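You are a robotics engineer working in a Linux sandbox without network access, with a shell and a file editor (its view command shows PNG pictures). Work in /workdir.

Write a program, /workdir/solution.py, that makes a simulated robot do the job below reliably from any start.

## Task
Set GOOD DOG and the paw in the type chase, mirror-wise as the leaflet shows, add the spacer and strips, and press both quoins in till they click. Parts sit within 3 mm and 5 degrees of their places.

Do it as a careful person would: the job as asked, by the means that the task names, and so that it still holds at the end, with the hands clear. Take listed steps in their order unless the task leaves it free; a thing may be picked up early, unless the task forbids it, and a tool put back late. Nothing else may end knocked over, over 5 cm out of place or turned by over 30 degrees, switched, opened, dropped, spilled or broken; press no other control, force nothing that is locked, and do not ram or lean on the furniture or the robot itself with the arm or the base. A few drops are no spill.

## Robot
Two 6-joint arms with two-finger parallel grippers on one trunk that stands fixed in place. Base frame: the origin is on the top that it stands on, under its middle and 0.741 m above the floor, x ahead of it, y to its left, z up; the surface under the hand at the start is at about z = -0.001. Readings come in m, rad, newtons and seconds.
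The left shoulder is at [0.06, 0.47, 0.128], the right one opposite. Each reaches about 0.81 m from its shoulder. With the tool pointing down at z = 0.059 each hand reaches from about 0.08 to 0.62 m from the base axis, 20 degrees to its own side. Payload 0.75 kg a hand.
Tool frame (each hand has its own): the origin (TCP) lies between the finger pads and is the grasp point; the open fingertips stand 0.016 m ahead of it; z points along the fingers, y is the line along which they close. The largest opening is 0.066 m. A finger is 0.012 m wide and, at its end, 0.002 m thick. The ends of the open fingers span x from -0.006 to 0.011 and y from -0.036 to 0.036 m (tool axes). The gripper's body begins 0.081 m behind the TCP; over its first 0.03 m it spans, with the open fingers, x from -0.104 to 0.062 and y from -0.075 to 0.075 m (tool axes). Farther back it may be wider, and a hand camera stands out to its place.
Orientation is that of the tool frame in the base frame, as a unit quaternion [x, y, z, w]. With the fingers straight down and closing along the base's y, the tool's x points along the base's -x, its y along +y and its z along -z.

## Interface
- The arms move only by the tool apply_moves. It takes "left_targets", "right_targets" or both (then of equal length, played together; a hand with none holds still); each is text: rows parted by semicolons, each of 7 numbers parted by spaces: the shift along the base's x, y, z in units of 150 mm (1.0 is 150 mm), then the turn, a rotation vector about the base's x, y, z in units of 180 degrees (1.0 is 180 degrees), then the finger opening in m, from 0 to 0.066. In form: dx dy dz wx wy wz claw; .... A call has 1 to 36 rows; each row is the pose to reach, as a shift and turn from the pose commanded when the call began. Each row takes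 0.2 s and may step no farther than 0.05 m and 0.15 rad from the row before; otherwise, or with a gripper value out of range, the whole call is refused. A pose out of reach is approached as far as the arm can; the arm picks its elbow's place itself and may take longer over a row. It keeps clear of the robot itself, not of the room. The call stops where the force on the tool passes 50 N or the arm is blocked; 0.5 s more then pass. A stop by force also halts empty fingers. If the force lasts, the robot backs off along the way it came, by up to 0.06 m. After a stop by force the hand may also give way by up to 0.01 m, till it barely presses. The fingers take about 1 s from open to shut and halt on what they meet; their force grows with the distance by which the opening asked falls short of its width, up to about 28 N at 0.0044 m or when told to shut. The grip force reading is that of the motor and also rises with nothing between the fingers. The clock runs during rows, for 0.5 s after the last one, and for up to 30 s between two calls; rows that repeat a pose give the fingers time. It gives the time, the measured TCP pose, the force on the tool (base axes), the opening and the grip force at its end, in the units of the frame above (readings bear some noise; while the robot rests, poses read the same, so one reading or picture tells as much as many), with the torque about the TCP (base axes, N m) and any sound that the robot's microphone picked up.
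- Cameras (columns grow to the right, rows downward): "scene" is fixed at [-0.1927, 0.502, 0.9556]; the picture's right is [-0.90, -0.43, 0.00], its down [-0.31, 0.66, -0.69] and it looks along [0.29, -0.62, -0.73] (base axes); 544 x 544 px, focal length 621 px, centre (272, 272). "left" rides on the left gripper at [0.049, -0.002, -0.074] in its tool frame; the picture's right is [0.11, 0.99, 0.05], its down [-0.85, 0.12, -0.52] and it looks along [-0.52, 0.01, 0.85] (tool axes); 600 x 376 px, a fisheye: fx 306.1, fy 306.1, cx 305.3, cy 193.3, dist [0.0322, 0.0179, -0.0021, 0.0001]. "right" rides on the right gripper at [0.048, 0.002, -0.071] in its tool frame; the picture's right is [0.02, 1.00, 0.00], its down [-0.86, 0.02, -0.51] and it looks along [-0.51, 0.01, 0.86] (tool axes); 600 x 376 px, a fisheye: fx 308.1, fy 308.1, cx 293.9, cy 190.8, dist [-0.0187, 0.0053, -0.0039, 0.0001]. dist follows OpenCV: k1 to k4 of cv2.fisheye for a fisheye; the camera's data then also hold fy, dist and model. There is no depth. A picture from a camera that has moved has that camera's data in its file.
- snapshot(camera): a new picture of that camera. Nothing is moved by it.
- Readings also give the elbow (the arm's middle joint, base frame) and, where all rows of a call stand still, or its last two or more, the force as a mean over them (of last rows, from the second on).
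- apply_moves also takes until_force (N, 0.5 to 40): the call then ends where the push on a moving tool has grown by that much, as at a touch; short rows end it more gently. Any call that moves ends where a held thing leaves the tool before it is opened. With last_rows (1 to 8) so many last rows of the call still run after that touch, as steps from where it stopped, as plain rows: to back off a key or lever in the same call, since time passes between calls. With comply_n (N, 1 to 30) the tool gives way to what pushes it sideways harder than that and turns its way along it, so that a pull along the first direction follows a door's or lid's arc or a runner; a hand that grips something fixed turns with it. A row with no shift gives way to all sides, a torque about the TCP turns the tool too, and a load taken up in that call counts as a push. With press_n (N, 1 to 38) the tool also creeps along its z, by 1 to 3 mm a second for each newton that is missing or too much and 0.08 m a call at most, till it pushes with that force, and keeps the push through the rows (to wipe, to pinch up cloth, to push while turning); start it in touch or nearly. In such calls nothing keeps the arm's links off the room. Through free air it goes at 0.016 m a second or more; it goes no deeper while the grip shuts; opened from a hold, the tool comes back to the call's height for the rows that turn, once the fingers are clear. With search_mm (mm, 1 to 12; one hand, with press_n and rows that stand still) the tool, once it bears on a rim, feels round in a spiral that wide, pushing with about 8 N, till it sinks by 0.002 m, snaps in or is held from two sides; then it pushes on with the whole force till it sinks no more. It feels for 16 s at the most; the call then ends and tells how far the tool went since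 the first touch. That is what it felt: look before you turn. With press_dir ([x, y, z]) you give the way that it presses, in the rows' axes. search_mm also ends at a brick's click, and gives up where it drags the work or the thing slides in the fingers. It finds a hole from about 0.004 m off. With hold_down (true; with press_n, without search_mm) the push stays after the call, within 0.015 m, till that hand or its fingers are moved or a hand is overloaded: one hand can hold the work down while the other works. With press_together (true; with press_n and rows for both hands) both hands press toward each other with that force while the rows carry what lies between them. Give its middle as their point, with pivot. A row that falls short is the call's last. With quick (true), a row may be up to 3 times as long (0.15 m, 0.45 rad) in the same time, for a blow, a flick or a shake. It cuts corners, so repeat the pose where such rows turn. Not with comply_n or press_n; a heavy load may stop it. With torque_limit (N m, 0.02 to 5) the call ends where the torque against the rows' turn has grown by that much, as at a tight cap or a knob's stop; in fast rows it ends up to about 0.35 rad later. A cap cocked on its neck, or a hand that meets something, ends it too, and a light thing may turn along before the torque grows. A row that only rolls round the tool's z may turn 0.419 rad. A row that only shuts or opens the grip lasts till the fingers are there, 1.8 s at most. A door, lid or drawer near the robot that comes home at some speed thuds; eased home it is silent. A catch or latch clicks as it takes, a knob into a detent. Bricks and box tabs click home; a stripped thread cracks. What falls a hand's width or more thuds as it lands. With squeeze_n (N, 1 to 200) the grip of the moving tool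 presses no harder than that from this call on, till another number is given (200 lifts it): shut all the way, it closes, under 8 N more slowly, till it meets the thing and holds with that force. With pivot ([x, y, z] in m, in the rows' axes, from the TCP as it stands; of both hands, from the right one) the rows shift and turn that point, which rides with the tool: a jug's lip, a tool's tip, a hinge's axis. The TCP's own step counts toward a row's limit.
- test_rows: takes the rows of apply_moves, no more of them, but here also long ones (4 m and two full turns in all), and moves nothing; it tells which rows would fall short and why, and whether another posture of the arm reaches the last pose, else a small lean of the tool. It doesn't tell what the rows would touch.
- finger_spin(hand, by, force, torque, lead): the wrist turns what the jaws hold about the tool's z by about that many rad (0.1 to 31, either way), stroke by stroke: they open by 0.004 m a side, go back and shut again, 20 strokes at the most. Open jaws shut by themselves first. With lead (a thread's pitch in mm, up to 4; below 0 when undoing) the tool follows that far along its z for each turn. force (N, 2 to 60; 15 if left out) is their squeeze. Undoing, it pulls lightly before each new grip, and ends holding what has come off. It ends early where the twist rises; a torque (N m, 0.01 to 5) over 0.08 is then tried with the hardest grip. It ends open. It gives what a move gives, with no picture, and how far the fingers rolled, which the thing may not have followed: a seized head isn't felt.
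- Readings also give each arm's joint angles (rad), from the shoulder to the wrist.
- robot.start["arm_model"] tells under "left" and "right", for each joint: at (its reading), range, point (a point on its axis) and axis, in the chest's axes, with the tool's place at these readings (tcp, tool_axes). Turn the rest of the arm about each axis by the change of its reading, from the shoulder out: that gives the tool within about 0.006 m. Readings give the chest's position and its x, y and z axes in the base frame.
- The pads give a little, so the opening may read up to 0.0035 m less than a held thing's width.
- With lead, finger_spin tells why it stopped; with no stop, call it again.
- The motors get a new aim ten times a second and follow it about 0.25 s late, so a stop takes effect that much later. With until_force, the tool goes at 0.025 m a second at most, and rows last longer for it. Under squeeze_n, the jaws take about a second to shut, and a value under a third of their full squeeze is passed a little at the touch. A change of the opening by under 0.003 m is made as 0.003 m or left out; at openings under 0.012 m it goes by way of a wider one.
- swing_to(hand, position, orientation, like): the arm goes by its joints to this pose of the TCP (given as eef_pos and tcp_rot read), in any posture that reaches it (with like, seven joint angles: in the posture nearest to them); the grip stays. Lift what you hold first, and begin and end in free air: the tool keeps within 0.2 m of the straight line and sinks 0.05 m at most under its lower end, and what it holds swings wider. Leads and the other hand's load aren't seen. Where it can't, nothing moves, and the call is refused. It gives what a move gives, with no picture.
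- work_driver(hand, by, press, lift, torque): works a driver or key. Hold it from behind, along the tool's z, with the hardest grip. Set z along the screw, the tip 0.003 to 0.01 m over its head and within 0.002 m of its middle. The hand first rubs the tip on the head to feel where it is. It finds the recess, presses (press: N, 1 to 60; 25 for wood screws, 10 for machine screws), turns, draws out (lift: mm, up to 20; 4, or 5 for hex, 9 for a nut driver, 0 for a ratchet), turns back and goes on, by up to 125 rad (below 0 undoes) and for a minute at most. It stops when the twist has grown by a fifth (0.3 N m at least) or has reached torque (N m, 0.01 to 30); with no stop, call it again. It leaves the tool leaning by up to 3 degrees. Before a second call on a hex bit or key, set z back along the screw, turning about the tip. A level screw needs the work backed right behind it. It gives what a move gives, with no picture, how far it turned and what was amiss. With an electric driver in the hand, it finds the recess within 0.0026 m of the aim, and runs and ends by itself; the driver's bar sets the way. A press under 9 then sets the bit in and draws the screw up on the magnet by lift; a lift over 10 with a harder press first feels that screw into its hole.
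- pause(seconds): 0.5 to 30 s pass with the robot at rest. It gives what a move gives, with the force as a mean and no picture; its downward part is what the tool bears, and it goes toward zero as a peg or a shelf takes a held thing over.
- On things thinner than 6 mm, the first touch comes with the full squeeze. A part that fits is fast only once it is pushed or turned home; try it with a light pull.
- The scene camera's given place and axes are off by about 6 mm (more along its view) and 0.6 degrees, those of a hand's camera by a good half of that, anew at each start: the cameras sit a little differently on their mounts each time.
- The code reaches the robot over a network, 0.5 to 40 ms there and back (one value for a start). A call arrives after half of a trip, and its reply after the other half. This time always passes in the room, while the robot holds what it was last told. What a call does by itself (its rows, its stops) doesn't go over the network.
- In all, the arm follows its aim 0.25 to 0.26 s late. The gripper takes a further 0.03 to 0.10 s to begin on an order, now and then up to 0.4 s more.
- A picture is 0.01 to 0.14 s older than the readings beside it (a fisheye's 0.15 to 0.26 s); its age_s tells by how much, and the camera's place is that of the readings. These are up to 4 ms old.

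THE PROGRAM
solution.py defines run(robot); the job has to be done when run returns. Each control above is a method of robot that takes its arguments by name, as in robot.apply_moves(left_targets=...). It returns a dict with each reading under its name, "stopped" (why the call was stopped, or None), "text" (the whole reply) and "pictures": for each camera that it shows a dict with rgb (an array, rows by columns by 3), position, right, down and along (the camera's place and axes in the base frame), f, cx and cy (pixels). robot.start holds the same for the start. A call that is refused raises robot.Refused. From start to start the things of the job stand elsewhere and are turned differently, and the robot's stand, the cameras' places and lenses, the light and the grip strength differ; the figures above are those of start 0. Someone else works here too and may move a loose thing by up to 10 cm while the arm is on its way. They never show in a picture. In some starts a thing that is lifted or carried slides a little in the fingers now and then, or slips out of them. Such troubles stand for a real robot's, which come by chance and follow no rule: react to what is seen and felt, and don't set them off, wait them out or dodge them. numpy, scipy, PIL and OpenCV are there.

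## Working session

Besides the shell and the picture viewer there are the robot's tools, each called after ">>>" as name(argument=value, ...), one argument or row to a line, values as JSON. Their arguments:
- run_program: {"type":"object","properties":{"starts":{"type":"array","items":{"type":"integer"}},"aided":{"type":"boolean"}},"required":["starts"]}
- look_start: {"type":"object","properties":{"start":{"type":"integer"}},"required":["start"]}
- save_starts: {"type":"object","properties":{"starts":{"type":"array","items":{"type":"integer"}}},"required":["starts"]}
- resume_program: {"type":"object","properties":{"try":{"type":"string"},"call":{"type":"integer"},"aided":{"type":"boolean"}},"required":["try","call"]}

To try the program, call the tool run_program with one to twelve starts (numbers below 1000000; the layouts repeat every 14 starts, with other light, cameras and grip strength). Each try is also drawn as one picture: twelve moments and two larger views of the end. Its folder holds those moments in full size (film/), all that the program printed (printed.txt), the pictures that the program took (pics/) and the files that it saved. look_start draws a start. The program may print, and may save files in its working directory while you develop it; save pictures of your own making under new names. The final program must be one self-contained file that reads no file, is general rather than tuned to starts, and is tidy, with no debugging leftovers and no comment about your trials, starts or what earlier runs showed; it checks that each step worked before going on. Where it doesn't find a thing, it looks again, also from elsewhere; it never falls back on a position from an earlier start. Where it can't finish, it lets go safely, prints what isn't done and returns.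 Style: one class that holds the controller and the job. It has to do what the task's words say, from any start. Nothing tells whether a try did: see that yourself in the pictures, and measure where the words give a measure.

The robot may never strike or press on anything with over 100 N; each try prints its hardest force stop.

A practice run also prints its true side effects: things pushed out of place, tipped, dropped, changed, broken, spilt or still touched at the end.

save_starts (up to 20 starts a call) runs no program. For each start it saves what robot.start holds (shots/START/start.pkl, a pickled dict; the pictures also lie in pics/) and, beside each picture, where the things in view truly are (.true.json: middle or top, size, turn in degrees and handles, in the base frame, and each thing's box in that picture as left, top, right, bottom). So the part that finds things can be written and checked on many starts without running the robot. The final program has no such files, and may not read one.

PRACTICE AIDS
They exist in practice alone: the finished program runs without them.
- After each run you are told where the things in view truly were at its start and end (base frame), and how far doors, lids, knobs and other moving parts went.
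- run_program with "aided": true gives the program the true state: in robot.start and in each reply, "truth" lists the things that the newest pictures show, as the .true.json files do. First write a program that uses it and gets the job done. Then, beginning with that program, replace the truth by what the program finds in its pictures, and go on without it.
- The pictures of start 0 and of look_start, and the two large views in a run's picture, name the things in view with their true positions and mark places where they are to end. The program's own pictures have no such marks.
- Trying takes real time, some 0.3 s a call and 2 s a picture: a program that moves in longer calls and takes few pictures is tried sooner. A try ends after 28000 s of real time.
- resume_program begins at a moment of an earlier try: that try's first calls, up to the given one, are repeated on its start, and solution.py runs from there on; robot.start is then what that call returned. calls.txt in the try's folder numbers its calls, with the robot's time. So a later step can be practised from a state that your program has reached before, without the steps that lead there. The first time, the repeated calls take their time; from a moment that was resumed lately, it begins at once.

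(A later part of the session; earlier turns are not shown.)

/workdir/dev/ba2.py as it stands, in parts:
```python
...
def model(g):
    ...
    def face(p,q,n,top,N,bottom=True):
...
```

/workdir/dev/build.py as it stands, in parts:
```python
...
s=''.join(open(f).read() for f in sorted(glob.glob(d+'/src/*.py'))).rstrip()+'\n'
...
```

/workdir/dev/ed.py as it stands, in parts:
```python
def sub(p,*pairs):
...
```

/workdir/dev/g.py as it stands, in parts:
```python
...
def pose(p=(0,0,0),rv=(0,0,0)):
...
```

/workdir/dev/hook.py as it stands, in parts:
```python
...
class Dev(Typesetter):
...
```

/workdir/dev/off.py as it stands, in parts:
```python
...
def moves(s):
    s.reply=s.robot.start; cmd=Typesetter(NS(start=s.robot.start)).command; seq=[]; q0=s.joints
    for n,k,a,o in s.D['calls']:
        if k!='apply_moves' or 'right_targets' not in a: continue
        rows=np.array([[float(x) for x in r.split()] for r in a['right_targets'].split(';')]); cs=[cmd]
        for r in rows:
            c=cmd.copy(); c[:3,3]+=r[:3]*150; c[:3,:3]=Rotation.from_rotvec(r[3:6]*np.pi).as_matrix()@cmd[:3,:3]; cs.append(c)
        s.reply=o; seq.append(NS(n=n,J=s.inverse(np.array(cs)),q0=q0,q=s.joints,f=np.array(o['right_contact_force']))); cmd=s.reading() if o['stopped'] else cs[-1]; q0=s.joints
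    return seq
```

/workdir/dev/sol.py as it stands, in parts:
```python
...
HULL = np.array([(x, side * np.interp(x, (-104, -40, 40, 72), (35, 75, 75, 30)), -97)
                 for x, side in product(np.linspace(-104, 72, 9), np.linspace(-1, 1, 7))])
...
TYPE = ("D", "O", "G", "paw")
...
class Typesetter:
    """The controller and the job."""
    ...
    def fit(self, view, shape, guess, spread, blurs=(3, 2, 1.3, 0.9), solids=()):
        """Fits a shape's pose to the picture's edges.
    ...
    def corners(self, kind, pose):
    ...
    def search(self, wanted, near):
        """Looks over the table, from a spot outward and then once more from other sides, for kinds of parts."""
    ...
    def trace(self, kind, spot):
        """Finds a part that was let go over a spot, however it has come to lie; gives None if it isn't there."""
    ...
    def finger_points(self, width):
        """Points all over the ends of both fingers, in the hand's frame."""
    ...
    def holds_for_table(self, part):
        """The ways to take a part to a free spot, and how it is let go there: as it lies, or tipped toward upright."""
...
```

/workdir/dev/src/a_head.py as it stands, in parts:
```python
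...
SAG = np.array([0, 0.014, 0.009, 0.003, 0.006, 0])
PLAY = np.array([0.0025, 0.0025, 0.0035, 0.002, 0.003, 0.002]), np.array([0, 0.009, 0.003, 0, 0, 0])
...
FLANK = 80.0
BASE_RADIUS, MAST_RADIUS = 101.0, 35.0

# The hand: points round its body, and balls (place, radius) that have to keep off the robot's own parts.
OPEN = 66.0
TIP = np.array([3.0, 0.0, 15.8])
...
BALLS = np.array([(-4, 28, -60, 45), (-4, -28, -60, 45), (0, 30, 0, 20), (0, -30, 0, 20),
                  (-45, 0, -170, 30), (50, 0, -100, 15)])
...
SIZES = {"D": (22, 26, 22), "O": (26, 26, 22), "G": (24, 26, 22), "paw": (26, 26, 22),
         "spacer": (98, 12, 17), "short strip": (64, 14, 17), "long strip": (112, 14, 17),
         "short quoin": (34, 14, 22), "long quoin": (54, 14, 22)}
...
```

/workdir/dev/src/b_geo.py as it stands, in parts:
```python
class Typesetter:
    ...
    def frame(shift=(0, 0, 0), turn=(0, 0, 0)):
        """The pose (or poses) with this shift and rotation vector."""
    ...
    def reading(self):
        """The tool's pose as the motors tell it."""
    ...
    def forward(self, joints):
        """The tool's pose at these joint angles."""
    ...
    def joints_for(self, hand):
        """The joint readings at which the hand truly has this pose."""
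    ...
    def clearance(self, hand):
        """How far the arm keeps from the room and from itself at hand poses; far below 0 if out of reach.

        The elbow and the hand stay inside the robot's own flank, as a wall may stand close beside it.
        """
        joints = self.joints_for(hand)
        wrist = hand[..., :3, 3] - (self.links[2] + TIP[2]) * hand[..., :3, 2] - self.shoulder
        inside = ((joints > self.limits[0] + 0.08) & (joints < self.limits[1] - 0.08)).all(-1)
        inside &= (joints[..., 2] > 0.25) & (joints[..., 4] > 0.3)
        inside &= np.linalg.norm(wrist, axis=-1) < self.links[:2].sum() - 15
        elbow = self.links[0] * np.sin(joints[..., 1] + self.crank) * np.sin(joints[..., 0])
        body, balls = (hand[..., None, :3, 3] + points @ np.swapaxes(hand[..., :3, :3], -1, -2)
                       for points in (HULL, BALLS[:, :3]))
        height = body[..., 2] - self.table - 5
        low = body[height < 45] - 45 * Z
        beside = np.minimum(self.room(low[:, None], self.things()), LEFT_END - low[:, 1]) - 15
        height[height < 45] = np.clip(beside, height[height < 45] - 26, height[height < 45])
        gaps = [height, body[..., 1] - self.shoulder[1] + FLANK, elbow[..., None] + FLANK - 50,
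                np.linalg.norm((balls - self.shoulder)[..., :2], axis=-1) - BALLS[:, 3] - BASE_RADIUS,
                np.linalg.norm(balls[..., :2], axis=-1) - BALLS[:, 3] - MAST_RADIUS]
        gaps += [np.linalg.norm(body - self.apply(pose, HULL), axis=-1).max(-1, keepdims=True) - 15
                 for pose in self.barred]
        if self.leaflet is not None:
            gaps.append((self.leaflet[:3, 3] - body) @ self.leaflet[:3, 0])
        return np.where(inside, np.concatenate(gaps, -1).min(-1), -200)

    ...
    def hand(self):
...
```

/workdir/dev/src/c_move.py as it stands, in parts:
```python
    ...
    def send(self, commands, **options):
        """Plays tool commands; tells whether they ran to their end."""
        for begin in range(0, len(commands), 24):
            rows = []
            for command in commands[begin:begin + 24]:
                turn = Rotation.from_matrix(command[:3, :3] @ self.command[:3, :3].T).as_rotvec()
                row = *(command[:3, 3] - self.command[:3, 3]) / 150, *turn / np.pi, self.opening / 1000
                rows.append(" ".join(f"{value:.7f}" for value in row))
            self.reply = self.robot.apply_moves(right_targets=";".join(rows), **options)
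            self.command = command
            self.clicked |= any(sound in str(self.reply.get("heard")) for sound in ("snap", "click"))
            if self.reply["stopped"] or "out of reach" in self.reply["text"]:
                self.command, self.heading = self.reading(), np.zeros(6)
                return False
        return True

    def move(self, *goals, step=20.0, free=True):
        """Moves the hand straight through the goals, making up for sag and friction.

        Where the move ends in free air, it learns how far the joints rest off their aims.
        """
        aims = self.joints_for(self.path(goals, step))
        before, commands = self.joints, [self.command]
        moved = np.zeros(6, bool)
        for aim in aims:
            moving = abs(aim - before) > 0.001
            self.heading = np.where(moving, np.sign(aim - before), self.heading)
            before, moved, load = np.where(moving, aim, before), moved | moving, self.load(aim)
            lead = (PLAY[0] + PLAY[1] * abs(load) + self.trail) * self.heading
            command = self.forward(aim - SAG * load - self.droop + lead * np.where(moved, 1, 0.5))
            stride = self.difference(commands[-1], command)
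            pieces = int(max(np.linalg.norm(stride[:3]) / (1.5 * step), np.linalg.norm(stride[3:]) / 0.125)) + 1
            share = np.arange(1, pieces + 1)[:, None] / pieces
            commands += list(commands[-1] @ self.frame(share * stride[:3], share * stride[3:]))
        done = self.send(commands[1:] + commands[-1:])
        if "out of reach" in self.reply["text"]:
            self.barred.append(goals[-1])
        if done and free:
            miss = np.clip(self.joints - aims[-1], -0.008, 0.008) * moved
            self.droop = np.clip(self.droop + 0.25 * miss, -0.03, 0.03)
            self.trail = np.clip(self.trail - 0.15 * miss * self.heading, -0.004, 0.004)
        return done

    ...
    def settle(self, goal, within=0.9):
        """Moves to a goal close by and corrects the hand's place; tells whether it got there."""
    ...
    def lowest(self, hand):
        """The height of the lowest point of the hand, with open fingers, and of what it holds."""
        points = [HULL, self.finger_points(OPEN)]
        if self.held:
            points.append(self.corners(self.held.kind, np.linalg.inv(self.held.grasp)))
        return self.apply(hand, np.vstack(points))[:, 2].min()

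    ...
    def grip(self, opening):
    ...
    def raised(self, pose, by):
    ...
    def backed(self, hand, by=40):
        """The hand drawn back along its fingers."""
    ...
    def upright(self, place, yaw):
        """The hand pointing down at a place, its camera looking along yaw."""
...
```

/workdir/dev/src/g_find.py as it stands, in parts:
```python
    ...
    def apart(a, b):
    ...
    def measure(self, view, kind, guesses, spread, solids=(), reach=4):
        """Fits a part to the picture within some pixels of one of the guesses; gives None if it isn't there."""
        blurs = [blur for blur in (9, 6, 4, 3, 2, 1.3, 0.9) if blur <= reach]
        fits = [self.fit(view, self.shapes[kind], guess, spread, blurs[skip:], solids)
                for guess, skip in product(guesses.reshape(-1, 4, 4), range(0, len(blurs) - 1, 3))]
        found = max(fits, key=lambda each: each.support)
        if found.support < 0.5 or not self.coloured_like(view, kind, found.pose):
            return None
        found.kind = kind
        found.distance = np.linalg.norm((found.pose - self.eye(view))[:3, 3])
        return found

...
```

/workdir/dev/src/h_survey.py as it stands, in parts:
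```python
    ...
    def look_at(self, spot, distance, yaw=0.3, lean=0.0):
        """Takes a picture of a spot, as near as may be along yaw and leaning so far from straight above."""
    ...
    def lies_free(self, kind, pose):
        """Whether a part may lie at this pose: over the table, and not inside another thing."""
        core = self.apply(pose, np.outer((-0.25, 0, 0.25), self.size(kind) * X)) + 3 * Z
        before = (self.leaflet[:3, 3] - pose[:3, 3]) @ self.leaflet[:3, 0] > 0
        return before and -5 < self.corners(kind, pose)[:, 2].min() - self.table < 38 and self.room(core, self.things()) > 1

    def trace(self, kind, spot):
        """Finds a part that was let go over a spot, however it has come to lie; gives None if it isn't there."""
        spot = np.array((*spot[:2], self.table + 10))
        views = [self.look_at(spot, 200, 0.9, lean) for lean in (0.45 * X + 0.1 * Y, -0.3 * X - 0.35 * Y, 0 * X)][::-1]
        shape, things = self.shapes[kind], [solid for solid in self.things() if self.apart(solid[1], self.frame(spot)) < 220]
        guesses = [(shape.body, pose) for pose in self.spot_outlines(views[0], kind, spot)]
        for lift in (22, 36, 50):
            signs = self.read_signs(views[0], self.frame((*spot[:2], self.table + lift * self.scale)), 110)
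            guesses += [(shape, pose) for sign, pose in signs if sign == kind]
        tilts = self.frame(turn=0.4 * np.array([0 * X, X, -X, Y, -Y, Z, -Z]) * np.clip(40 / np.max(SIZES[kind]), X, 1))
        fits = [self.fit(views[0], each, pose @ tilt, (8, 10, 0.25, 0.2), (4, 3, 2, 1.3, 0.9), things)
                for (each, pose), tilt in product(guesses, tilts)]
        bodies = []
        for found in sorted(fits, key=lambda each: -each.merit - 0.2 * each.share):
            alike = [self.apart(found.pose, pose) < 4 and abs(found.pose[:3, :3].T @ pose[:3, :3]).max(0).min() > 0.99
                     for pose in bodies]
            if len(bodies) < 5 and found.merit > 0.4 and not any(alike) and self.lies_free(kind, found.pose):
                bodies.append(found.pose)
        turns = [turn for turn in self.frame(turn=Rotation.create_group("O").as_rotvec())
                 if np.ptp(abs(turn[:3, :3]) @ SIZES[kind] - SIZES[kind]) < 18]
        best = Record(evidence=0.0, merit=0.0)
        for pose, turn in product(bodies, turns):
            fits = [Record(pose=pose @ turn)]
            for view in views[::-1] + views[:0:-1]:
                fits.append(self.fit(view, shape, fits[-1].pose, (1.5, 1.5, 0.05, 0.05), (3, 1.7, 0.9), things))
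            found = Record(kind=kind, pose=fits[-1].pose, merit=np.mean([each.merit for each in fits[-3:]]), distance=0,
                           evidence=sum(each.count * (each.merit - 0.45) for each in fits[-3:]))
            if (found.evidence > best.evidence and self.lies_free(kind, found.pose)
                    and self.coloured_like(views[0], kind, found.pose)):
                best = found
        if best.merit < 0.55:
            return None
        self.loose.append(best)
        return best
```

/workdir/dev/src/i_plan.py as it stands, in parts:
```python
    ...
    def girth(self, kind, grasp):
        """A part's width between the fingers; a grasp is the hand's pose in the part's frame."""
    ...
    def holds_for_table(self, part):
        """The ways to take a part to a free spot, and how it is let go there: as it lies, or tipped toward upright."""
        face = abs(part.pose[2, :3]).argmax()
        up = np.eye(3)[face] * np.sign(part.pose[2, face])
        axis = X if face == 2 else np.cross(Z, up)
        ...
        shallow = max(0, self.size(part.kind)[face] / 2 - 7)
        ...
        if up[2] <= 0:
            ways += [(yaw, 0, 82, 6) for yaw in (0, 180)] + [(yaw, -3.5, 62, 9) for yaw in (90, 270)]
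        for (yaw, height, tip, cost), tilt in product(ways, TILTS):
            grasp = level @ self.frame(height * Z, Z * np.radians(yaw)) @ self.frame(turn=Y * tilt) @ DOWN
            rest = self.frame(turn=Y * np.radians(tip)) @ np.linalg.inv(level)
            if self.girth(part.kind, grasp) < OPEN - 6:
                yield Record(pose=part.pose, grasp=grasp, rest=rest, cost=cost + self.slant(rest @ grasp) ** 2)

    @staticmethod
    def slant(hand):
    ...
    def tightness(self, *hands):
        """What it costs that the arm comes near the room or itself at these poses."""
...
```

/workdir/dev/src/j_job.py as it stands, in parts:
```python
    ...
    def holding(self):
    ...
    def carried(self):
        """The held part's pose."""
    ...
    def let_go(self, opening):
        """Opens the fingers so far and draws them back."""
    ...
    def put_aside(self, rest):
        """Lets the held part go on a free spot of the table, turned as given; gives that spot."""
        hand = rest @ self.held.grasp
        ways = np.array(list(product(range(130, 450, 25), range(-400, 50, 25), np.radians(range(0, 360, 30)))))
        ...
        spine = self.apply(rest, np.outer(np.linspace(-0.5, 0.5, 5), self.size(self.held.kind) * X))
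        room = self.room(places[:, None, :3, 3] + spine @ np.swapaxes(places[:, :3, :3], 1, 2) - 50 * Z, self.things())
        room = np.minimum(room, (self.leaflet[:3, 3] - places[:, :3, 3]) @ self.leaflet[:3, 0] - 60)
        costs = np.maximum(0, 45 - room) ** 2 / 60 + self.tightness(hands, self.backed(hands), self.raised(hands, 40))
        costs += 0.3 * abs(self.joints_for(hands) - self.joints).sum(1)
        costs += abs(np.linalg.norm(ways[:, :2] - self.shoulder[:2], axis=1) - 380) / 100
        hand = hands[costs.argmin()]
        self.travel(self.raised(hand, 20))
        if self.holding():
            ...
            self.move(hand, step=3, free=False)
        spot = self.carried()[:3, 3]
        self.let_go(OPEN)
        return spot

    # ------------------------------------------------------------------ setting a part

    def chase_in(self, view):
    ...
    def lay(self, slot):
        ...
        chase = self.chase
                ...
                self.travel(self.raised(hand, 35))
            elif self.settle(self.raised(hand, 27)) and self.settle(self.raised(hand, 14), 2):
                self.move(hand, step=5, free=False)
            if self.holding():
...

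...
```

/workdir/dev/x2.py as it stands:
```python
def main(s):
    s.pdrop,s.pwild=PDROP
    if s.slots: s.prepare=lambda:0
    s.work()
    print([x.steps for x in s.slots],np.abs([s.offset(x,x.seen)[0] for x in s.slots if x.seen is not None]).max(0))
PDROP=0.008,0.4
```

View /workdir/runs/023_start157/film.png

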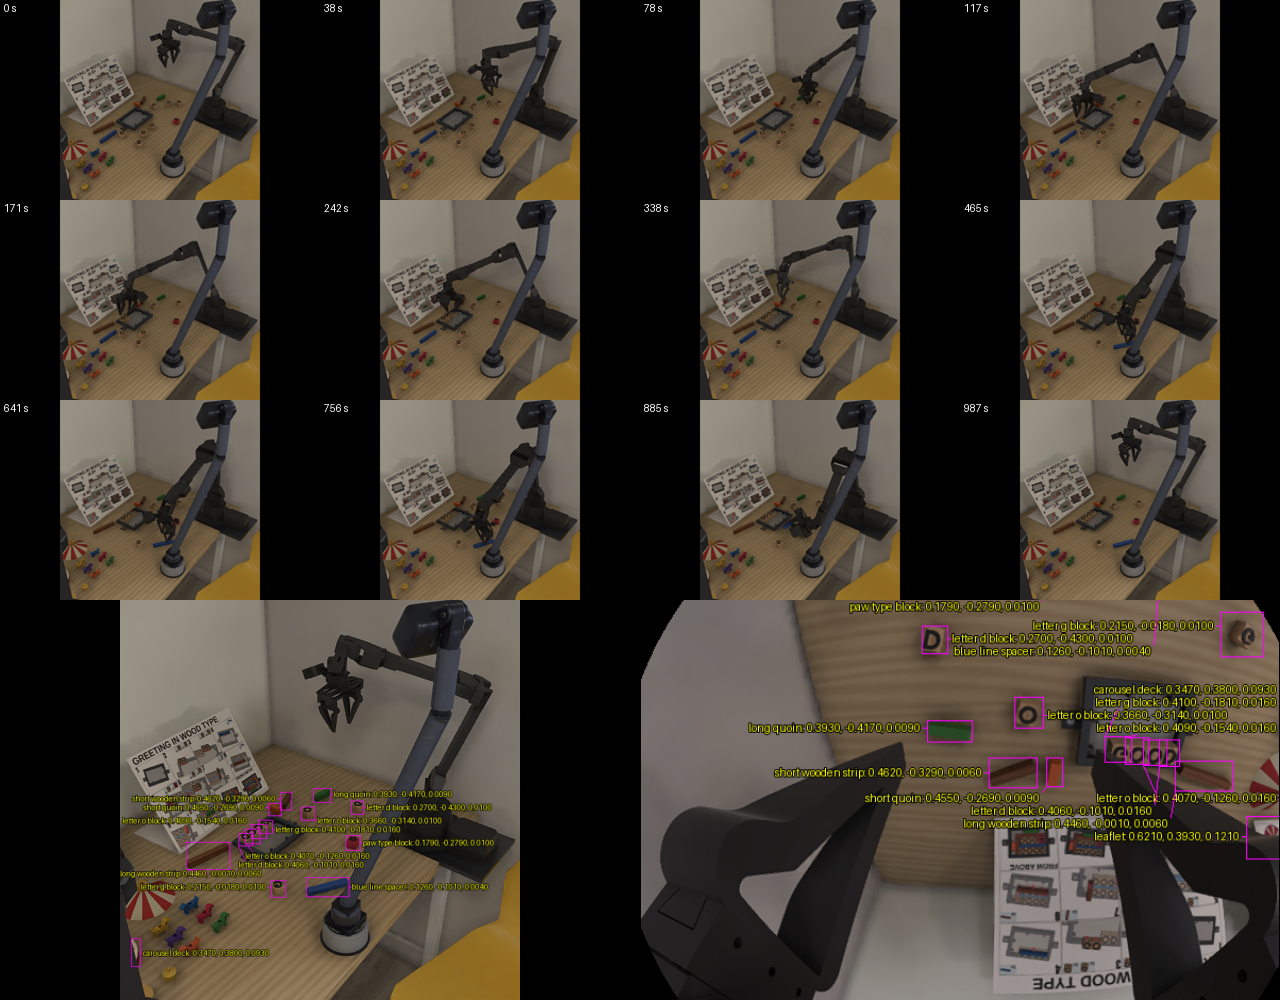

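```bash
cd /workdir/dev
python3 - <<'E'
from ed import *
sub('a_head.py','BASE_RADIUS, MAST_RADIUS = 101.0, 35.0','''BASE_RADIUS, MAST_RADIUS = 101.0, 35.0
MAST_BEND = (-55.0, 0.0)''')
sub('b_geo.py','''        wrist = hand[..., :3, 3] - (self.links[2] + TIP[2]) * hand[..., :3, 2] - self.shoulder
''','''        wrist = hand[..., :3, 3] - (self.links[2] + TIP[2]) * hand[..., :3, 2]
''','np.linalg.norm(wrist, axis=-1) <','np.linalg.norm(wrist - self.shoulder, axis=-1) <',
'''- BALLS[:, 3] - MAST_RADIUS]''','''- BALLS[:, 3] - MAST_RADIUS,
                np.linalg.norm(wrist[..., None, :2] - MAST_BEND, axis=-1) - 75 - MAST_RADIUS]''')
sub('c_move.py','''            if self.reply["stopped"] or "out of reach" in self.reply["text"]:
                self.command, self.heading = self.reading(), np.zeros(6)
                return False
        return True
''','''            if self.reply["stopped"]:
                self.command, self.heading = self.reading(), np.zeros(6)
                return False
            if "out of reach" in self.reply["text"]:
                self.command = self.command_for(self.joints)
                return False
        return True

    def command_for(self, joints, drag=1.0):
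        """The tool command that brings the joints to these readings, against their sag and friction."""
        load = self.load(joints)
        lead = (PLAY[0] + PLAY[1] * abs(load) + self.trail) * self.heading
        return self.forward(joints - SAG * load - self.droop + drag * lead)
''','''            before, moved, load = np.where(moving, aim, before), moved | moving, self.load(aim)
            lead = (PLAY[0] + PLAY[1] * abs(load) + self.trail) * self.heading
            command = self.forward(aim - SAG * load - self.droop + lead * np.where(moved, 1, 0.5))
''','''            before, moved = np.where(moving, aim, before), moved | moving
            command = self.command_for(aim, np.where(moved, 1, 0.5))
''','"""Moves the hand straight through the goals, making up for sag and friction.','"""Moves the hand straight through the goals; tells whether nothing stopped it.')
sub('g_find.py','''        fits = [self.fit(view, self.shapes[kind], guess, spread, blurs[skip:], solids)
''','''        shape = self.shapes[kind] if guesses[..., 2, 2].max() > 0.5 else self.shapes[kind].body
        fits = [self.fit(view, shape, guess, spread, blurs[skip:], solids)
''')
sub('h_survey.py','''        views = [self.look_at(spot, 200, 0.9, lean) for lean in (0.45 * X + 0.1 * Y, -0.3 * X - 0.35 * Y, 0 * X)][::-1]
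        shape, things = self.shapes[kind], [solid for solid in self.things() if self.apart(solid[1], self.frame(spot)) < 220]
''','''        leans = np.array([(0.45, 0.1, 0), (-0.4, 0.4, 0), (-0.2, -0.4, 0), (0, 0, 0)])
        views = [self.look_at(spot, 200, 0.9, lean) for lean in leans][::-1]
        shape = self.shapes[kind]
        things = [solid for solid in self.things() if self.apart(solid[1], self.frame(spot)) < 220]
''','''            fits = [Record(pose=pose @ turn)]
            for view in views[::-1] + views[:0:-1]:
                fits.append(self.fit(view, shape, fits[-1].pose, (1.5, 1.5, 0.05, 0.05), (3, 1.7, 0.9), things))
            found = Record(kind=kind, pose=fits[-1].pose, merit=np.mean([each.merit for each in fits[-3:]]), distance=0,
                           evidence=sum(each.count * (each.merit - 0.45) for each in fits[-3:]))
''','''            fits = [Record(pose=pose @ turn)] * len(views)
            for view in views[::-1] + views[:0:-1]:
                fits = [*fits[1:], self.fit(view, shape, fits[-1].pose, (1.5, 1.5, 0.05, 0.05), (3, 1.7, 0.9), things)]
            found = Record(kind=kind, pose=fits[-1].pose, merit=np.mean([each.merit for each in fits]), distance=0,
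                           evidence=sum(each.count * (each.merit - 0.45) for each in fits))
''','''        return before and -5 < self.corners(kind, pose)[:, 2].min() - self.table < 38 and self.room(core, self.things()) > 1
''','''        lift = self.corners(kind, pose)[:, 2].min() - self.table
        return before and -5 < lift < 38 and self.room(core, self.things()) > 1
''','''        tilts = self.frame(turn=0.4 * np.array([0 * X, X, -X, Y, -Y, Z, -Z]) * np.clip(40 / np.max(SIZES[kind]), X, 1))''',
'''        tilts = self.frame(turn=0.4 * np.array([0 * X, X, -X, Y, -Y, Z, -Z]) * np.clip(40 / max(SIZES[kind]), X, 1))''')
sub('i_plan.py','''        """The ways to take a part to a free spot, and how it is let go there: as it lies, or tipped toward upright."""
''','''        """The ways to take a part to a free spot and to let it go there: as it lies, or tipped toward upright."""
''','''            ways += [(yaw, 0, 82, 6) for yaw in (0, 180)] + [(yaw, -3.5, 62, 9) for yaw in (90, 270)]
''','''            pitch, rolling = (82, 25) if "quoin" in part.kind else (66, 10)
            ways += [(yaw, 0, pitch, 6) for yaw in (0, 180)] + [(yaw, -2, 48, rolling) for yaw in (90, 270)]
''','''            if self.girth(part.kind, grasp) < OPEN - 6:
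                yield Record(pose=part.pose, grasp=grasp, rest=rest, cost=cost + self.slant(rest @ grasp) ** 2)
''','''            slant = self.slant(rest @ grasp)
            if self.girth(part.kind, grasp) < OPEN - 6:
                yield Record(pose=part.pose, grasp=grasp, rest=rest, cost=cost + slant ** 2 + 30 * max(0, slant - 0.9))
''')
sub('j_job.py','''        """Lets the held part go on a free spot of the table, turned as given; gives that spot."""
''','''        """Lets the held part go on a free spot of the table, tipped as given; gives that spot.

        The hand draws back level, so that its upper finger rolls a part that stands on an edge on to its next face.
        """
''','''        room = self.room(places[:, None, :3, 3] + spine @ np.swapaxes(places[:, :3, :3], 1, 2) - 50 * Z, self.things())
''','''        spines = places[:, None, :3, 3] + spine @ np.swapaxes(places[:, :3, :3], 1, 2)
        room = self.room(spines - 50 * Z, self.things())
''','''        costs = np.maximum(0, 45 - room) ** 2 / 60 + self.tightness(hands, self.backed(hands), self.raised(hands, 40))
        costs += 0.3 * abs(self.joints_for(hands) - self.joints).sum(1)
''','''        drawn = self.frame(hands[:, :3, 2] * (-25, -25, 0)) @ hands
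        costs = self.tightness(hands, self.raised(hands, 40), drawn, self.backed(drawn))
        costs += np.maximum(0, 45 - room) ** 2 / 60 + hands[:, :3, 1] @ self.hand[:3, 1]
''','''        hand = hands[costs.argmin()]
''','''        hand, away = hands[costs.argmin()], drawn[costs.argmin()]
''','''        spot = self.carried()[:3, 3]
        self.let_go(OPEN)
''','''        spot = self.carried()[:3, 3]
        if self.holding():
            self.grip(self.width + 6)
            self.move(away, step=3, free=False)
        self.let_go(self.opening)
''','''            elif self.settle(self.raised(hand, 27)) and self.settle(self.raised(hand, 14), 2):
''','''            elif all(self.settle(self.raised(hand, by), within) and self.holding() for by, within in ((27, 1), (14, 2))):
''')
E
grep -n "^\[22[0-9]/\|^\[23[0-9]/" ../runs/023_start157/trace.txt | cut -c1-80 | head -8; cat res.py; cat st.py | cut -c1-200 | head
```

```text
215:[220/52 416s]  mv look_at.travel [-0.1 -0.1  0.2] w65.9 
216:[222/53 418s]  mv look_at.travel [0.2 0.1 1.6] w65.9 
217:[223/54 418s] TRACE spacer [ 369. -141.   81.] (array([ 358., -154.,    8.])
218:[223/54 418s] STEP spacer 2 None
219:[223/54 418s] plan spacer [ 358. -154.    8.] cost 10.2 tilt 6 yaw 93 clear 
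220:[224/54 427s]  mv approach.travel [-0.1  0.2  0.5] w65.9 
221:[225/55 427s] meas confirm spacer ('0.91/0.89', '-1.3 -2.0 0.5 -0.1 0.2 0.5'
222:[225/55 427s] plan spacer [ 357. -153.    6.] cost 10.2 tilt 1 yaw 94 clear 
# python3 res.py RUN CALL  -> writes st.py (embedded controller state); then build.py hook.py st.py xN.py and resume_program
from off import *
import base64
s=load(sys.argv[1]); n=int(sys.argv[2])
st=[l for l in s.D['log'] if l['n']<=n][-1]['state']
c=s.D['calls'][n-1]
if 'ctl' in s.D: st.update([x for k,x in s.D['ctl'] if k<=n][-1])
else:
    m=[m for m in moves(s) if m.n<=n][-1]; st['command']=s.forward(m.J[-1]); st['droop']=np.zeros(6); st['opening']=66.
open('st.py','w').write('import base64\ndef restore(s): s.__dict__.update(_pk.loads(base64.b64decode(%r)))\n'%base64.b64encode(pickle.dumps(st)))
S=dict(s.D['start']); S['pictures']={'right':dict(S['pictures']['right'],rgb=None)}
open('st.py','a').write('START0=_pk.loads(base64.b64decode(%r)); START0["pictures"]["right"]["rgb"]=np.zeros((376,600,3))\n'%base64.b64encode(pickle.dumps(S)))
import base64
def restore(s): s.__dict__.update(_pk.loads(base64.b64decode(b'gASV9xcAAAAAAAB9lCiMCHNob3VsZGVylIwWbnVtcHkuX2NvcmUubXVsdGlhcnJheZSMDF9yZWNvbnN0cnVjdJSTlIwFbnVtcHmUjAduZGFycmF5lJOUSwCFlEMBYpSHlFKUKEsBS
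START0=_pk.loads(base64.b64decode(b'gASVrxcAAAAAAAB9lCiMB3N0b3BwZWSUTowEdGV4dJRY0wIAAHRpbWU6IDAuMApsZWZ0X2VlZl9wb3M6IFswLjM5NTEsIDAuNDY5OCwgMC4yMDMyXQpsZWZ0X3RjcF9yb3Q6IFswLjAsIDEuMCwgMC4wMDIsIC0wLjAw
```

```bash
cd /workdir/dev && python3 - <<'E'
from ed import *
sub('c_move.py','''        """The height of the lowest point of the hand, with open fingers, and of what it holds."""
        points = [HULL, self.finger_points(OPEN)]''','''        """The height of the lowest point of the hand and of what it holds."""
        points = [HULL, self.finger_points(self.width + 3 if self.held else OPEN)]''')
sub('j_job.py','''        """Lets the held part go on a free spot of the table, tipped as given; gives that spot.
''','''        """Lets the held part go on a free spot of the table, tipped as given and turned round; gives that spot.
''','''            elif all(self.settle(self.raised(hand, by), within) and self.holding() for by, within in ((27, 1), (14, 2))):
''','''            elif all(self.settle(self.raised(hand, by), near) and self.holding() for by, near in ((27, 0.9), (14, 2))):
''')
E
cat > x3.py <<'E'
def _tip(s,part):
    slot=[x for x in s.slots if not x.done][0]
    if slot.steps>1 or part.pose[2,2]<.9: yield from Typesetter.holds_for_table(s,part); return
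    i=[k for k,x in enumerate(s.slots) if x is slot][0]
    F=s.frame(turn=Z*np.pi/2*(i%2 if part.kind in TYPE else 0))@s.frame(turn=X*np.pi)
    for h in Typesetter.holds_for_table(s,Record(kind=part.kind,pose=part.pose@F)):
        if abs(h.rest[2,2])<.9: yield Record(pose=part.pose,grasp=F@h.grasp,rest=h.rest@np.linalg.inv(F),cost=h.cost-15)
Dev.holds_for_table=_tip
PDROP=0,0
E
python3 build.py hook.py x2.py x3.py
```

```text
(no output)
```

>>> run_program(
  starts=[158,159,160],
  aided=true,
)

```text
start 158: the program ran to its end; ended at 235 s after 116 calls; force stops 0; side effects: none; picture: runs/024_start158/film.png
truly, at the start (base frame, m): letter d block middle [0.059, -0.306, 0.005], turned -90.0 degrees; letter o block middle [0.154, -0.132, 0.005], turned 26.0 degrees; letter o block middle [0.257, -0.285, 0.005], turned 94.0 degrees; letter g block middle [0.141, -0.057, 0.005], turned -57.0 degrees; paw type block middle [0.18, -0.225, 0.005], turned 58.0 degrees; letter g block middle [0.203, -0.02, 0.005], turned 164.0 degrees; letter o block middle [0.317, -0.033, 0.005], turned -82.0 degrees; letter d block middle [0.192, -0.402, 0.005], turned 19.0 degrees; blue line spacer middle [0.406, 0.055, 0.002], turned -98.0 degrees; short wooden strip middle [0.323, -0.294, 0.002], turned -93.0 degrees; long wooden strip middle [0.419, -0.076, 0.002], turned -83.0 degrees; short quoin middle [0.412, -0.171, 0.004], turned -80.0 degrees; long quoin middle [0.336, -0.407, 0.004], turned -65.0 degrees; carousel pole middle [0.238, 0.534, 0.057], turned -92.0 degrees; carousel ceiling middle [0.425, 0.566, 0.009], turned -92.0 degrees; carousel deck middle [0.32, 0.384, 0.089], turned -92.0 degrees
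truly, at the end (base frame, m): letter d block middle [0.059, -0.306, 0.005], turned -90.0 degrees; letter o block middle [0.13, -0.141, 0.005], turned 23.0 degrees; letter o block middle [0.161, -0.303, 0.005], turned 95.0 degrees; letter g block middle [0.141, -0.057, 0.005], turned -57.0 degrees; paw type block middle [0.18, -0.225, 0.005], turned 58.0 degrees; letter g block middle [0.203, -0.02, 0.005], turned 164.0 degrees; letter o block middle [0.317, -0.033, 0.005], turned -82.0 degrees; letter d block middle [0.339, -0.105, 0.011], turned -92.0 degrees; blue line spacer middle [0.406, 0.055, 0.002], turned -98.0 degrees; short wooden strip middle [0.323, -0.294, 0.002], turned -93.0 degrees; long wooden strip middle [0.419, -0.076, 0.002], turned -83.0 degrees; short quoin middle [0.412, -0.171, 0.004], turned -80.0 degrees; long quoin middle [0.336, -0.407, 0.004], turned -65.0 degrees; carousel pole middle [0.238, 0.534, 0.057], turned -92.0 degrees; carousel ceiling middle [0.425, 0.566, 0.009], turned -92.0 degrees; carousel deck middle [0.32, 0.384, 0.089], turned -92.0 degrees
Stopped: the O could not be made out from close by.
Not done, as not seen in place: O, O, G, spacer, paw, G, O, D, short strip, long strip, short quoin, long quoin.
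[3, 1, 0, 0, 0, 0, 0, 0, 0, 0, 0, 0, 0] [0.36 0.17 0.  ]
real 173 cpu 27 looks 38

start 159: the program ran to its end; ended at 954 s after 463 calls; force stops 0; side effects: none; picture: runs/024_start159/film.png
truly, at the start (base frame, m): letter d block middle [0.114, -0.323, 0.003], turned -84.0 degrees; letter o block middle [0.202, -0.149, 0.003], turned 15.0 degrees; letter o block middle [0.155, -0.275, 0.003], turned 111.0 degrees; letter g block middle [0.272, -0.054, 0.003], turned -82.0 degrees; paw type block middle [0.169, -0.203, 0.003], turned 115.0 degrees; letter g block middle [0.321, -0.055, 0.003], turned -150.0 degrees; letter o block middle [0.283, -0.002, 0.003], turned -98.0 degrees; letter d block middle [0.248, -0.438, 0.003], turned -8.0 degrees; blue line spacer middle [0.351, 0.042, 0.001], turned -102.0 degrees; short wooden strip middle [0.234, -0.297, 0.001], turned -131.0 degrees; long wooden strip middle [0.416, 0.042, 0.001], turned -59.0 degrees; short quoin middle [0.408, -0.27, 0.003], turned -118.0 degrees; long quoin middle [0.402, -0.393, 0.003], turned -70.0 degrees; blue card dog middle [0.303, 0.154, 0.007], turned 81.0 degrees; red card dog middle [0.255, 0.155, 0.007], turned -92.0 degrees; green card dog middle [0.208, 0.161, 0.007], turned -92.0 degrees
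truly, at the end (base frame, m): letter d block middle [0.333, -0.119, 0.009], turned -96.0 degrees; letter o block middle [0.33, -0.142, 0.009], turned 84.0 degrees; letter o block middle [0.155, -0.275, 0.003], turned 111.0 degrees; letter g block middle [0.325, -0.19, 0.009], turned -96.0 degrees; paw type block middle [0.169, -0.203, 0.003], turned 115.0 degrees; letter g block middle [0.135, -0.12, 0.004], turned -120.0 degrees; letter o block middle [0.328, -0.166, 0.009], turned -96.0 degrees; letter d block middle [0.248, -0.438, 0.003], turned -8.0 degrees; blue line spacer middle [0.21, -0.053, -0.002], turned 30.0 degrees; short wooden strip middle [0.234, -0.297, 0.001], turned -131.0 degrees; long wooden strip middle [0.416, 0.042, 0.001], turned -59.0 degrees; short quoin middle [0.408, -0.27, 0.003], turned -118.0 degrees; long quoin middle [0.402, -0.393, 0.003], turned -70.0 degrees; leaflet middle [0.542, -0.306, 0.119], turned -97.0 degrees; carousel pole middle [0.282, 0.528, 0.054], turned -96.0 degrees; carousel pole middle [0.246, 0.532, 0.054], turned -96.0 degrees
Stopped: the spacer could not be made out from close by.
Not done, as not seen in place: spacer, paw, G, O, D, short strip, long strip, short quoin, long quoin.
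[4, 3, 4, 3, 6, 0, 0, 0, 0, 0, 0, 0, 0] [0.91 0.22 0.  ]
real 699 cpu 133 looks 118

start 160: the program ran to its end; ended at 1943 s after 905 calls; force stops 0; side effects: none; picture: runs/024_start160/film.png
truly, at the start (base frame, m): letter d block middle [0.16, -0.34, 0.011], turned -63.0 degrees; letter o block middle [0.186, -0.091, 0.011], turned 6.0 degrees; letter o block middle [0.273, -0.261, 0.011], turned 104.0 degrees; letter g block middle [0.074, -0.046, 0.011], turned -102.0 degrees; paw type block middle [0.114, -0.167, 0.011], turned 96.0 degrees; letter g block middle [0.164, 0.018, 0.011], turned -174.0 degrees; letter o block middle [0.232, 0.001, 0.011], turned -63.0 degrees; letter d block middle [0.284, -0.394, 0.011], turned 3.0 degrees; blue line spacer middle [0.338, 0.021, 0.008], turned -98.0 degrees; short wooden strip middle [0.224, -0.271, 0.008], turned -86.0 degrees; long wooden strip middle [0.427, 0.018, 0.008], turned -93.0 degrees; short quoin middle [0.387, -0.247, 0.01], turned -80.0 degrees; long quoin middle [0.378, -0.421, 0.01], turned -78.0 degrees; carousel ceiling middle [0.402, 0.58, 0.014], turned -89.0 degrees; carousel deck middle [0.304, 0.394, 0.09], turned -89.0 degrees; leaflet middle [0.578, 0.396, 0.123], turned -89.0 degrees
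truly, at the end (base frame, m): letter d block middle [0.344, -0.09, 0.017], turned -89.0 degrees; letter o block middle [0.345, -0.115, 0.017], turned -89.0 degrees; letter o block middle [0.305, -0.145, 0.017], turned -179.0 degrees; letter g block middle [0.304, -0.119, 0.017], turned -89.0 degrees; paw type block middle [0.304, -0.093, 0.017], turned -89.0 degrees; letter g block middle [0.345, -0.169, 0.017], turned -89.0 degrees; letter o block middle [0.345, -0.143, 0.017], turned 91.0 degrees; letter d block middle [0.305, -0.171, 0.017], turned -89.0 degrees; blue line spacer middle [0.325, -0.13, 0.014], turned 91.0 degrees; short wooden strip middle [0.154, -0.132, 0.006], turned -179.0 degrees; long wooden strip middle [0.427, 0.018, 0.008], turned -93.0 degrees; short quoin middle [0.387, -0.247, 0.01], turned -80.0 degrees; long quoin middle [0.378, -0.421, 0.01], turned -78.0 degrees; carousel ceiling middle [0.402, 0.58, 0.014], turned -89.0 degrees; carousel deck middle [0.304, 0.394, 0.09], turned -89.0 degrees; leaflet middle [0.578, 0.396, 0.123], turned -89.0 degrees
Stopped: the short strip could not be made out from close by.
Not done, as not seen in place: short strip, long strip, short quoin, long quoin.
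[4, 3, 3, 4, 3, 5, 3, 2, 7, 6, 0, 0, 0] [1.04 0.48 0.  ]
real 1373 cpu 259 looks 183
```

```bash
cd /workdir/dev && cat > tr.py <<'E'
import sys,re,glob,numpy as np
# compact view of a trace
f=glob.glob('/workdir/runs/*%s/trace.txt'%sys.argv[1])[-1]; a,b=(int(x) for x in (sys.argv[2:4] or (0,9999)))
out=[]
for l in open(f):
    m=re.match(r'\[(\d+)/(\d+) \d+s\] +(.*)',l)
    if not m or not a<=int(m[1])<=b: continue
    n,t=m[1],m[3]
    if t.startswith('TRACE'):
        T=eval(t[t.rindex('s [')+2:]); g=re.search(r'array\((\[.*?\])\), array\((\[.*?\])\), \'(.*?)\'',t); sp=np.array(re.search(r'\[(.*?)\]',t)[1].split(),float)
        p=np.array(eval(g[1])) if g else sp
        q=min(T,key=lambda x:np.linalg.norm(np.array(x[0][:2])*1000-p[:2])) if T else ([0,0,0],0)
        out.append('%s/%s TRACE %s %s | true %s %s'%(n,m[2],t[6:t.index('[')],g and '%s up%s %s'%(p.astype(int),np.round(eval(g[2])).astype(int),g[3]),(np.array(q[0])*1000).astype(int),q[1]))
    elif t.startswith('plan'):
        g=re.search(r'tilt (\S+) yaw (\S+) clear (\S+) spare \S+ *(.*)',t); s='t%s y%s c%s %s'%(g[1],g[2],g[3],g[4].replace('ASIDE ','A'))
        if out and ' plan ' in out[-1]: out[-1]+='; '+s
        else: out.append('%s plan %s: %s'%(n,t[5:t.index('[')-1],s))
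    elif t.startswith(('DROP','TEXT')) or 'FAILED' in t or t.startswith('meas') and t.endswith('None'): out.append(n+' '+t[:110])
print('\n'.join(o[:200] for o in out if not(' plan ' in o and 'A' not in o[8:] and o.count(';')<2)))
E
for s in 158 159 160; do echo == $s; python3 tr.py 024_start$s; done
```

```text
== 158
28 plan D: t18 y17 c16 A50; t18 y18 c16 A50
57/18 TRACE D  [229 -93   5] up[0 0 1] 0.78 | true [226 -91   5] 0
57 plan D: t1 y17 c103 ; t0 y16 c104 ; t24 y-172 c52 A42; t36 y98 c16 A30; t16 y99 c69 A48; t24 y98 c65 A42; t17 y98 c67 A48; t24 y98 c65 A42; t17 y98 c67 A48; t24 y97 c65 A42; t17 y97 c67 A48; t24 y9
== 159
47 plan D: t30 y5 c3 A36; t30 y6 c3 A36
71/27 TRACE D  [ 141 -100    5] up[0 1 0] 0.71 | true [143 -99   5] 90
71 plan D: t36 y91 c26 A30; t30 y90 c37 A36
95/32 TRACE D  [153 -97   3] up[1 0 0] 0.71 | true [154 -96   3] 90
121 meas bring D None
130/42 TRACE D  [ 323 -128    8] up[0 0 1] 0.84 | true [ 326 -127    9] 0
142 plan O: t36 y-165 c23 A30; t30 y-165 c37 A36
167/48 TRACE O  [ 155 -100    5] up[1 0 0] 0.77 | true [ 156 -100    5] 90
167 plan O: t52 y30 c11 ; t53 y30 c9 ; t36 y172 c23 A30; t36 y172 c22 A30
227/58 TRACE O  [ 175 -100    4] up[-1  0  0] 0.72 | true [175 -99   5] 90
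227 plan O: t34 y-180 c28 A30; t28 y178 c42 A36
250/63 TRACE O  [ 174 -127    4] up[0 0 1] 0.84 | true [ 176 -125    3] 0
250 plan O: t1 y93 c103 ; t1 y94 c104 ; t18 y31 c63 A48; t18 y31 c63 A48
302/73 TRACE G  [ 134 -121    3] up[1 0 0] 0.73 | true [ 135 -120    4] 90
302 plan G: t0 y7 c104 ; t1 y8 c104 ; t6 y79 c89 A48; t6 y79 c88 A48
364/83 TRACE spacer  [127 -54  -1] up[0 1 0] 0.96 | true [129 -53  -2] 90
364 plan spacer: t6 y-31 c49 A48; t6 y-31 c49 A48
379 TEXT ["right hand out of reach, approached as far as the arm can: row 8 (row 8: the arm would meet the robot's
379 mv put_aside [ 8.3 -6.3  1.7] w20.3 FAILED
381 TEXT ["right hand out of reach, approached as far as the arm can: row 1 (row 1: the arm would meet the robot's
381 mv let_go [  9.1 -11.9 -13.2] w20.3 FAILED
382 TEXT ["right hand out of reach, approached as far as the arm can: row 1 (row 1: the arm would meet the robot's
382 mv let_go [ 15.5 -21.8   2.2] w60.2 FAILED
391/88 TRACE spacer  [208 -54  -1] up[0 1 0] 0.94 | true [210 -53  -2] 90
391 plan spacer: t1 y30 c96 A48; t0 y31 c96 A48; t0 y30 c95 A48; t1 y31 c95 A48; t3 y30 c96 A48; t6 y30 c89 A48; t6 y31 c88 A48; t7 y31 c87 A48; t5 y30 c92 A48; t4 y29 c97 A48; t5 y30 c98 A48; t11 y29
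== 160
45 plan D: t30 y28 c12 A36; t30 y28 c12 A36
69/26 TRACE D  [ 382 -320   13] up[ 0 -1  0] 0.69 | true [ 380 -321   13] 90
69 plan D: t30 y62 c23 A36; t34 y62 c15 A30
94/31 TRACE D  [ 384 -318   10] up[0 0 1] 0.75 | true [ 382 -320   11] 0
94 plan D: t1 y60 c65 ; t1 y60 c65 ; t24 y105 c62 A42; t25 y104 c61 A42
147/41 TRACE O  [ 127 -105   12] up[1 0 0] 0.75 | true [ 124 -106   13] 90
147 plan O: t0 y6 c104 ; t1 y6 c104 ; t24 y-152 c51 A42; t24 y-154 c51 A42
203/51 TRACE O  [ 193 -135   11] up[0 0 1] 0.81 | true [ 192 -137   11] 0
203 plan O: t1 y59 c105 ; t1 y59 c105 ; t30 y-173 c51 A36; t29 y-173 c54 A36
256/61 TRACE G  [ 313 -274   12] up[-1  0  0] 0.68 | true [ 312 -276   11] 90
256 plan G: t34 y-1 c15 A30; t33 y-0 c14 A30
280/66 TRACE G  [ 367 -324   11] up[0 0 1] 0.76 | true [ 364 -326   11] 0
280 plan G: t2 y9 c64 ; t0 y8 c61 ; t0 y83 c96 A48; t0 y82 c97 A48
320 TEXT ["right hand out of reach, approached as far as the arm can: row 15 (row 15: the arm would meet the robot
320 mv put_aside.travel [ 1.3 -0.8  9.5] w11.6 FAILED
321 TEXT ["right hand out of reach, approached as far as the arm can: row 1 (row 1: the arm would meet the robot's
321 mv put_aside.settle [ 1.3 -0.7 23.5] w11.6 FAILED
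322 TEXT ["right hand out of reach, approached as far as the arm can: row 2 (row 2: the arm would meet the robot's
322 mv put_aside [ 1.3 -0.7 29.5] w11.6 FAILED
324 TEXT ["right hand out of reach, approached as far as the arm can: row 1 (row 1: the arm would meet the robot's
324 mv put_aside [19.6 -0.6 29.2] w17.6 FAILED
337/76 TRACE spacer  [ 158 -283   14] up[0 0 1] 0.62 | true [ 155 -285    8] 0
337 plan spacer: t11 y106 c51 ; t11 y108 c52 ; t24 y96 c62 A42; t25 y96 c60 A42
400/86 TRACE paw  [150 -53  11] up[-1  0  0] 0.67 | true [147 -57  13] 90
400 plan paw: t47 y57 c19 ; t48 y57 c20 ; t36 y57 c20 A30; t36 y57 c20 A30
439/92 TRACE paw  [ 206 -127    9] up[0 0 1] 0.83 | true [ 204 -129   11] 0
439 plan paw: t1 y95 c104 ; t1 y95 c104 ; t30 y169 c28 A36; t31 y169 c27 A36
505/102 TRACE G  [ 385 -305   12] up[0 1 0] 0.66 | true [ 384 -309   13] 90
505 plan G: t45 y119 c13 ; t48 y120 c10 ; t47 y57 c20 ; t51 y57 c12 ; t24 y91 c52 A42; t30 y93 c13 A36
608/118 TRACE D  [149 -95  14] up[ 0 -1  0] 0.63 | true [149 -97  13] 90
608 plan D: t26 y-55 c50 A42; t26 y-58 c50 A42
633/123 TRACE D  [ 158 -130   11] up[-1  0  0] 0.64 | true [ 156 -132   11] 180
633 plan D: t29 y1 c14 A42; t29 y0 c14 A42
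659/128 TRACE D  [156 -98  10] up[1 0 0] 0.74 | true [ 154 -101   10] 90
659 plan D: t24 y63 c48 A42; t48 y63 c16 ; t47 y62 c19 ; t29 y62 c35 A36; t23 y63 c47 A42
701/135 TRACE D  [ 154 -107   10] up[0 0 1] 0.72 | true [ 152 -108   11] 0
701 plan D: t2 y69 c78 ; t2 y68 c77 ; t0 y95 c68 A48
735 meas confirm short strip None
739 plan short strip: t6 y96 c88 A48; t6 y97 c87 A48
764/148 TRACE short strip  [146 -99   5] up[0 1 0] 0.69 | true [ 144 -101    6] 90
764 plan short strip: t2 y91 c73 A48; t1 y92 c72 A48
796/153 TRACE short strip  [159 -94   6] up[0 1 0] 0.88 | true [158 -96   6] 90
796 plan short strip: t6 y121 c64 A48; t5 y120 c67 A48
820/158 TRACE short strip  [ 157 -106    6] up[0 1 0] 0.84 | true [ 156 -108    6] 90
820 plan short strip: t6 y27 c86 A48; t5 y27 c86 A48
847/163 TRACE short strip  [160 -92   6] up[0 1 0] 0.86 | true [158 -94   6] 90
847 plan short strip: t5 y-33 c86 A48; t5 y-33 c87 A48
863 TEXT ["right hand out of reach, approached as far as the arm can: row 2 (row 2: the arm would meet the robot's
863 mv put_aside [  2.3 -19.6   0.7] w22.2 FAILED
865 TEXT ["right hand out of reach, approached as far as the arm can: row 1 (row 1: the arm would meet the robot's
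865 mv let_go [  2.  -14.9 -13.1] w22.2 FAILED
866 TEXT ["right hand out of reach, approached as far as the arm can: row 1 (row 1: the arm would meet the robot's
866 mv let_go [  2.1 -23.9  -0.8] w54.2 FAILED
875/168 TRACE short strip  [ 156 -131    6] up[0 1 0] 0.79 | true [ 154 -132    6] 90
875 plan short strip: t5 y1 c85 A48; t1 y1 c96 A48; t2 y1 c94 A48; t1 y1 c95 A48; t2 y1 c94 A48; t2 y1 c93 A48; t2 y1 c94 A48; t2 y1 c94 A48; t2 y1 c94 A48; t2 y1 c93 A48; t2 y1 c94 A48; t2 y1 c94 A48
```

```bash
cd /workdir/dev && cat > t.py <<'E'
from off import *
for nm,ns in (('024_start159',range(377,387)),('024_start160',list(range(319,329))+list(range(862,869)))):
    s=load(nm); C=dict(s.D['ctl']); prev=None
    for n,k,a,o in s.D['calls']:
        if k=='apply_moves' and n in C:
            if n in ns:
                s.reply=o; s.__dict__.update(C[n]); r=s.reading(); rows=np.array([[float(x) for x in q.split()] for q in a['right_targets'].split(';')])
                t=o['text']; t=t[t.index('can: row')+5:].split('\n')[0].replace("the arm would meet the robot's body",'') if 'out of reach' in t else ''
                i=int(t.split()[1])-1 if t else -1
                print(n,len(rows),'asked',(rows[i,:3]*150).round(1),'went',(r-prev)[:3,3].round(1),'resid',(s.command_for(s.joints)-s.command)[:3,3].round(1),t[:60])
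            s.reply=o; prev=s.reading()
E
python3 t.py; sed -n '/^\[55[0-9]\//,/^\[57[0-9]\//p' ../runs/024_start160/trace.txt | grep -E "plan|confirm|watch" | cut -c1-110
```

```text
377 6 asked [ 0.3  0.2 -6.4] went [ 0.7  1.2 -6.4] resid [-0.7  1.   0.6] 
378 3 asked [0. 0. 0.] went [ 0.4 -1.   1. ] resid [-0.3  0.   1.6] 
379 11 asked [-12.3  16.5   3.6] went [-3.5  8.5  0.1] resid [0. 0. 0.] row 8 (row 8: ; short by 0.003 m and 0.0 rad)
380 3 asked [0. 0. 0.] went [0. 0. 0.] resid [0. 0. 0.] 
381 6 asked [-2.9  3.8  4.6] went [0. 0. 0.] resid [0. 0. 0.] row 1 (row 1: ; short by 0.007 m and 0.0 rad)
382 6 asked [-3.3  3.7  4.4] went [ 6.5 -9.4 15. ] resid [0. 0. 0.] row 1 (row 1: ; short by 0.006 m and 0.0 rad)
384 18 asked [-39.6  44.1  12.3] went [-13.1 -61.7  49.4] resid [-13.1  12.3 -16.7] 
386 11 asked [32.8 81.7 18. ] went [31.9 81.1 20.7] resid [-13.   11.8 -16.3] 
320 18 asked [ -70.2 -114.6  -29.5] went [-193.1 -302.7    9.8] resid [0. 0. 0.] row 15 (row 15: ; short by 0.004 m and 0.0 rad)
321 7 asked [-0.   0.  -5.9] went [0.  0.1 0. ] resid [0. 0. 0.] row 1 (row 1: ; short by 0.006 m and 0.0 rad)
322 13 asked [ 0.  -0.  -5.9] went [0. 0. 0.] resid [0. 0. 0.] row 2 (row 2: ; short by 0.006 m and 0.0 rad)
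323 3 asked [0. 0. 0.] went [-0.2  0.1 -0.2] resid [-0.2  0.1 -0.2] 
324 15 asked [-2.2  0.8 -2.5] went [0. 0. 0.] resid [0. 0. 0.] row 1 (row 1: ; short by 0.004 m and 0.0 rad)
325 3 asked [0. 0. 0.] went [0. 0. 0.] resid [0. 0. 0.] 
326 6 asked [-14.9   0.5  17.1] went [-13.3  -2.7  12.6] resid [ 1.4 -2.8 -1. ] 
327 6 asked [-14.1  -2.2  12.8] went [-13.2  -1.9  12.5] resid [ 1.6 -2.  -1. ] 
862 3 asked [0. 0. 0.] went [ 0.  -0.8  0.4] resid [-0.2 -1.1  0.5] 
863 11 asked [-0.5  5.5  4.8] went [ 0.  -0.1  0.1] resid [0. 0. 0.] row 2 (row 2: ; short by 0.005 m and 0.0 rad)
864 3 asked [0. 0. 0.] went [0. 0. 0.] resid [0. 0. 0.] 
865 6 asked [-0.6  4.8  4.6] went [0.  0.  0.1] resid [0. 0. 0.] row 1 (row 1: ; short by 0.007 m and 0.0 rad)
866 6 asked [-0.6  4.8  4.6] went [ 0.2 -8.5 11.9] resid [0. 0. 0.] row 1 (row 1: ; short by 0.007 m and 0.0 rad)
868 7 asked [-4.  -9.5  2.3] went [ -2.3 -53.5  45.3] resid [  2.1   8.  -16.6] 
[552/109 1195s] meas watch_grasp O ('0.59/0.69', '0.6 2.5 3.3 6.5 -0.7 -0.4')
[554/110 1196s] meas watch_grasp O ('0.58/0.65', '-0.1 0.5 0.9 0.5 -0.6 0.9')
[559/111 1204s] meas watch_grasp O ('0.64/0.70', '-0.0 -1.1 -1.1 -3.2 0.4 -0.3')
```

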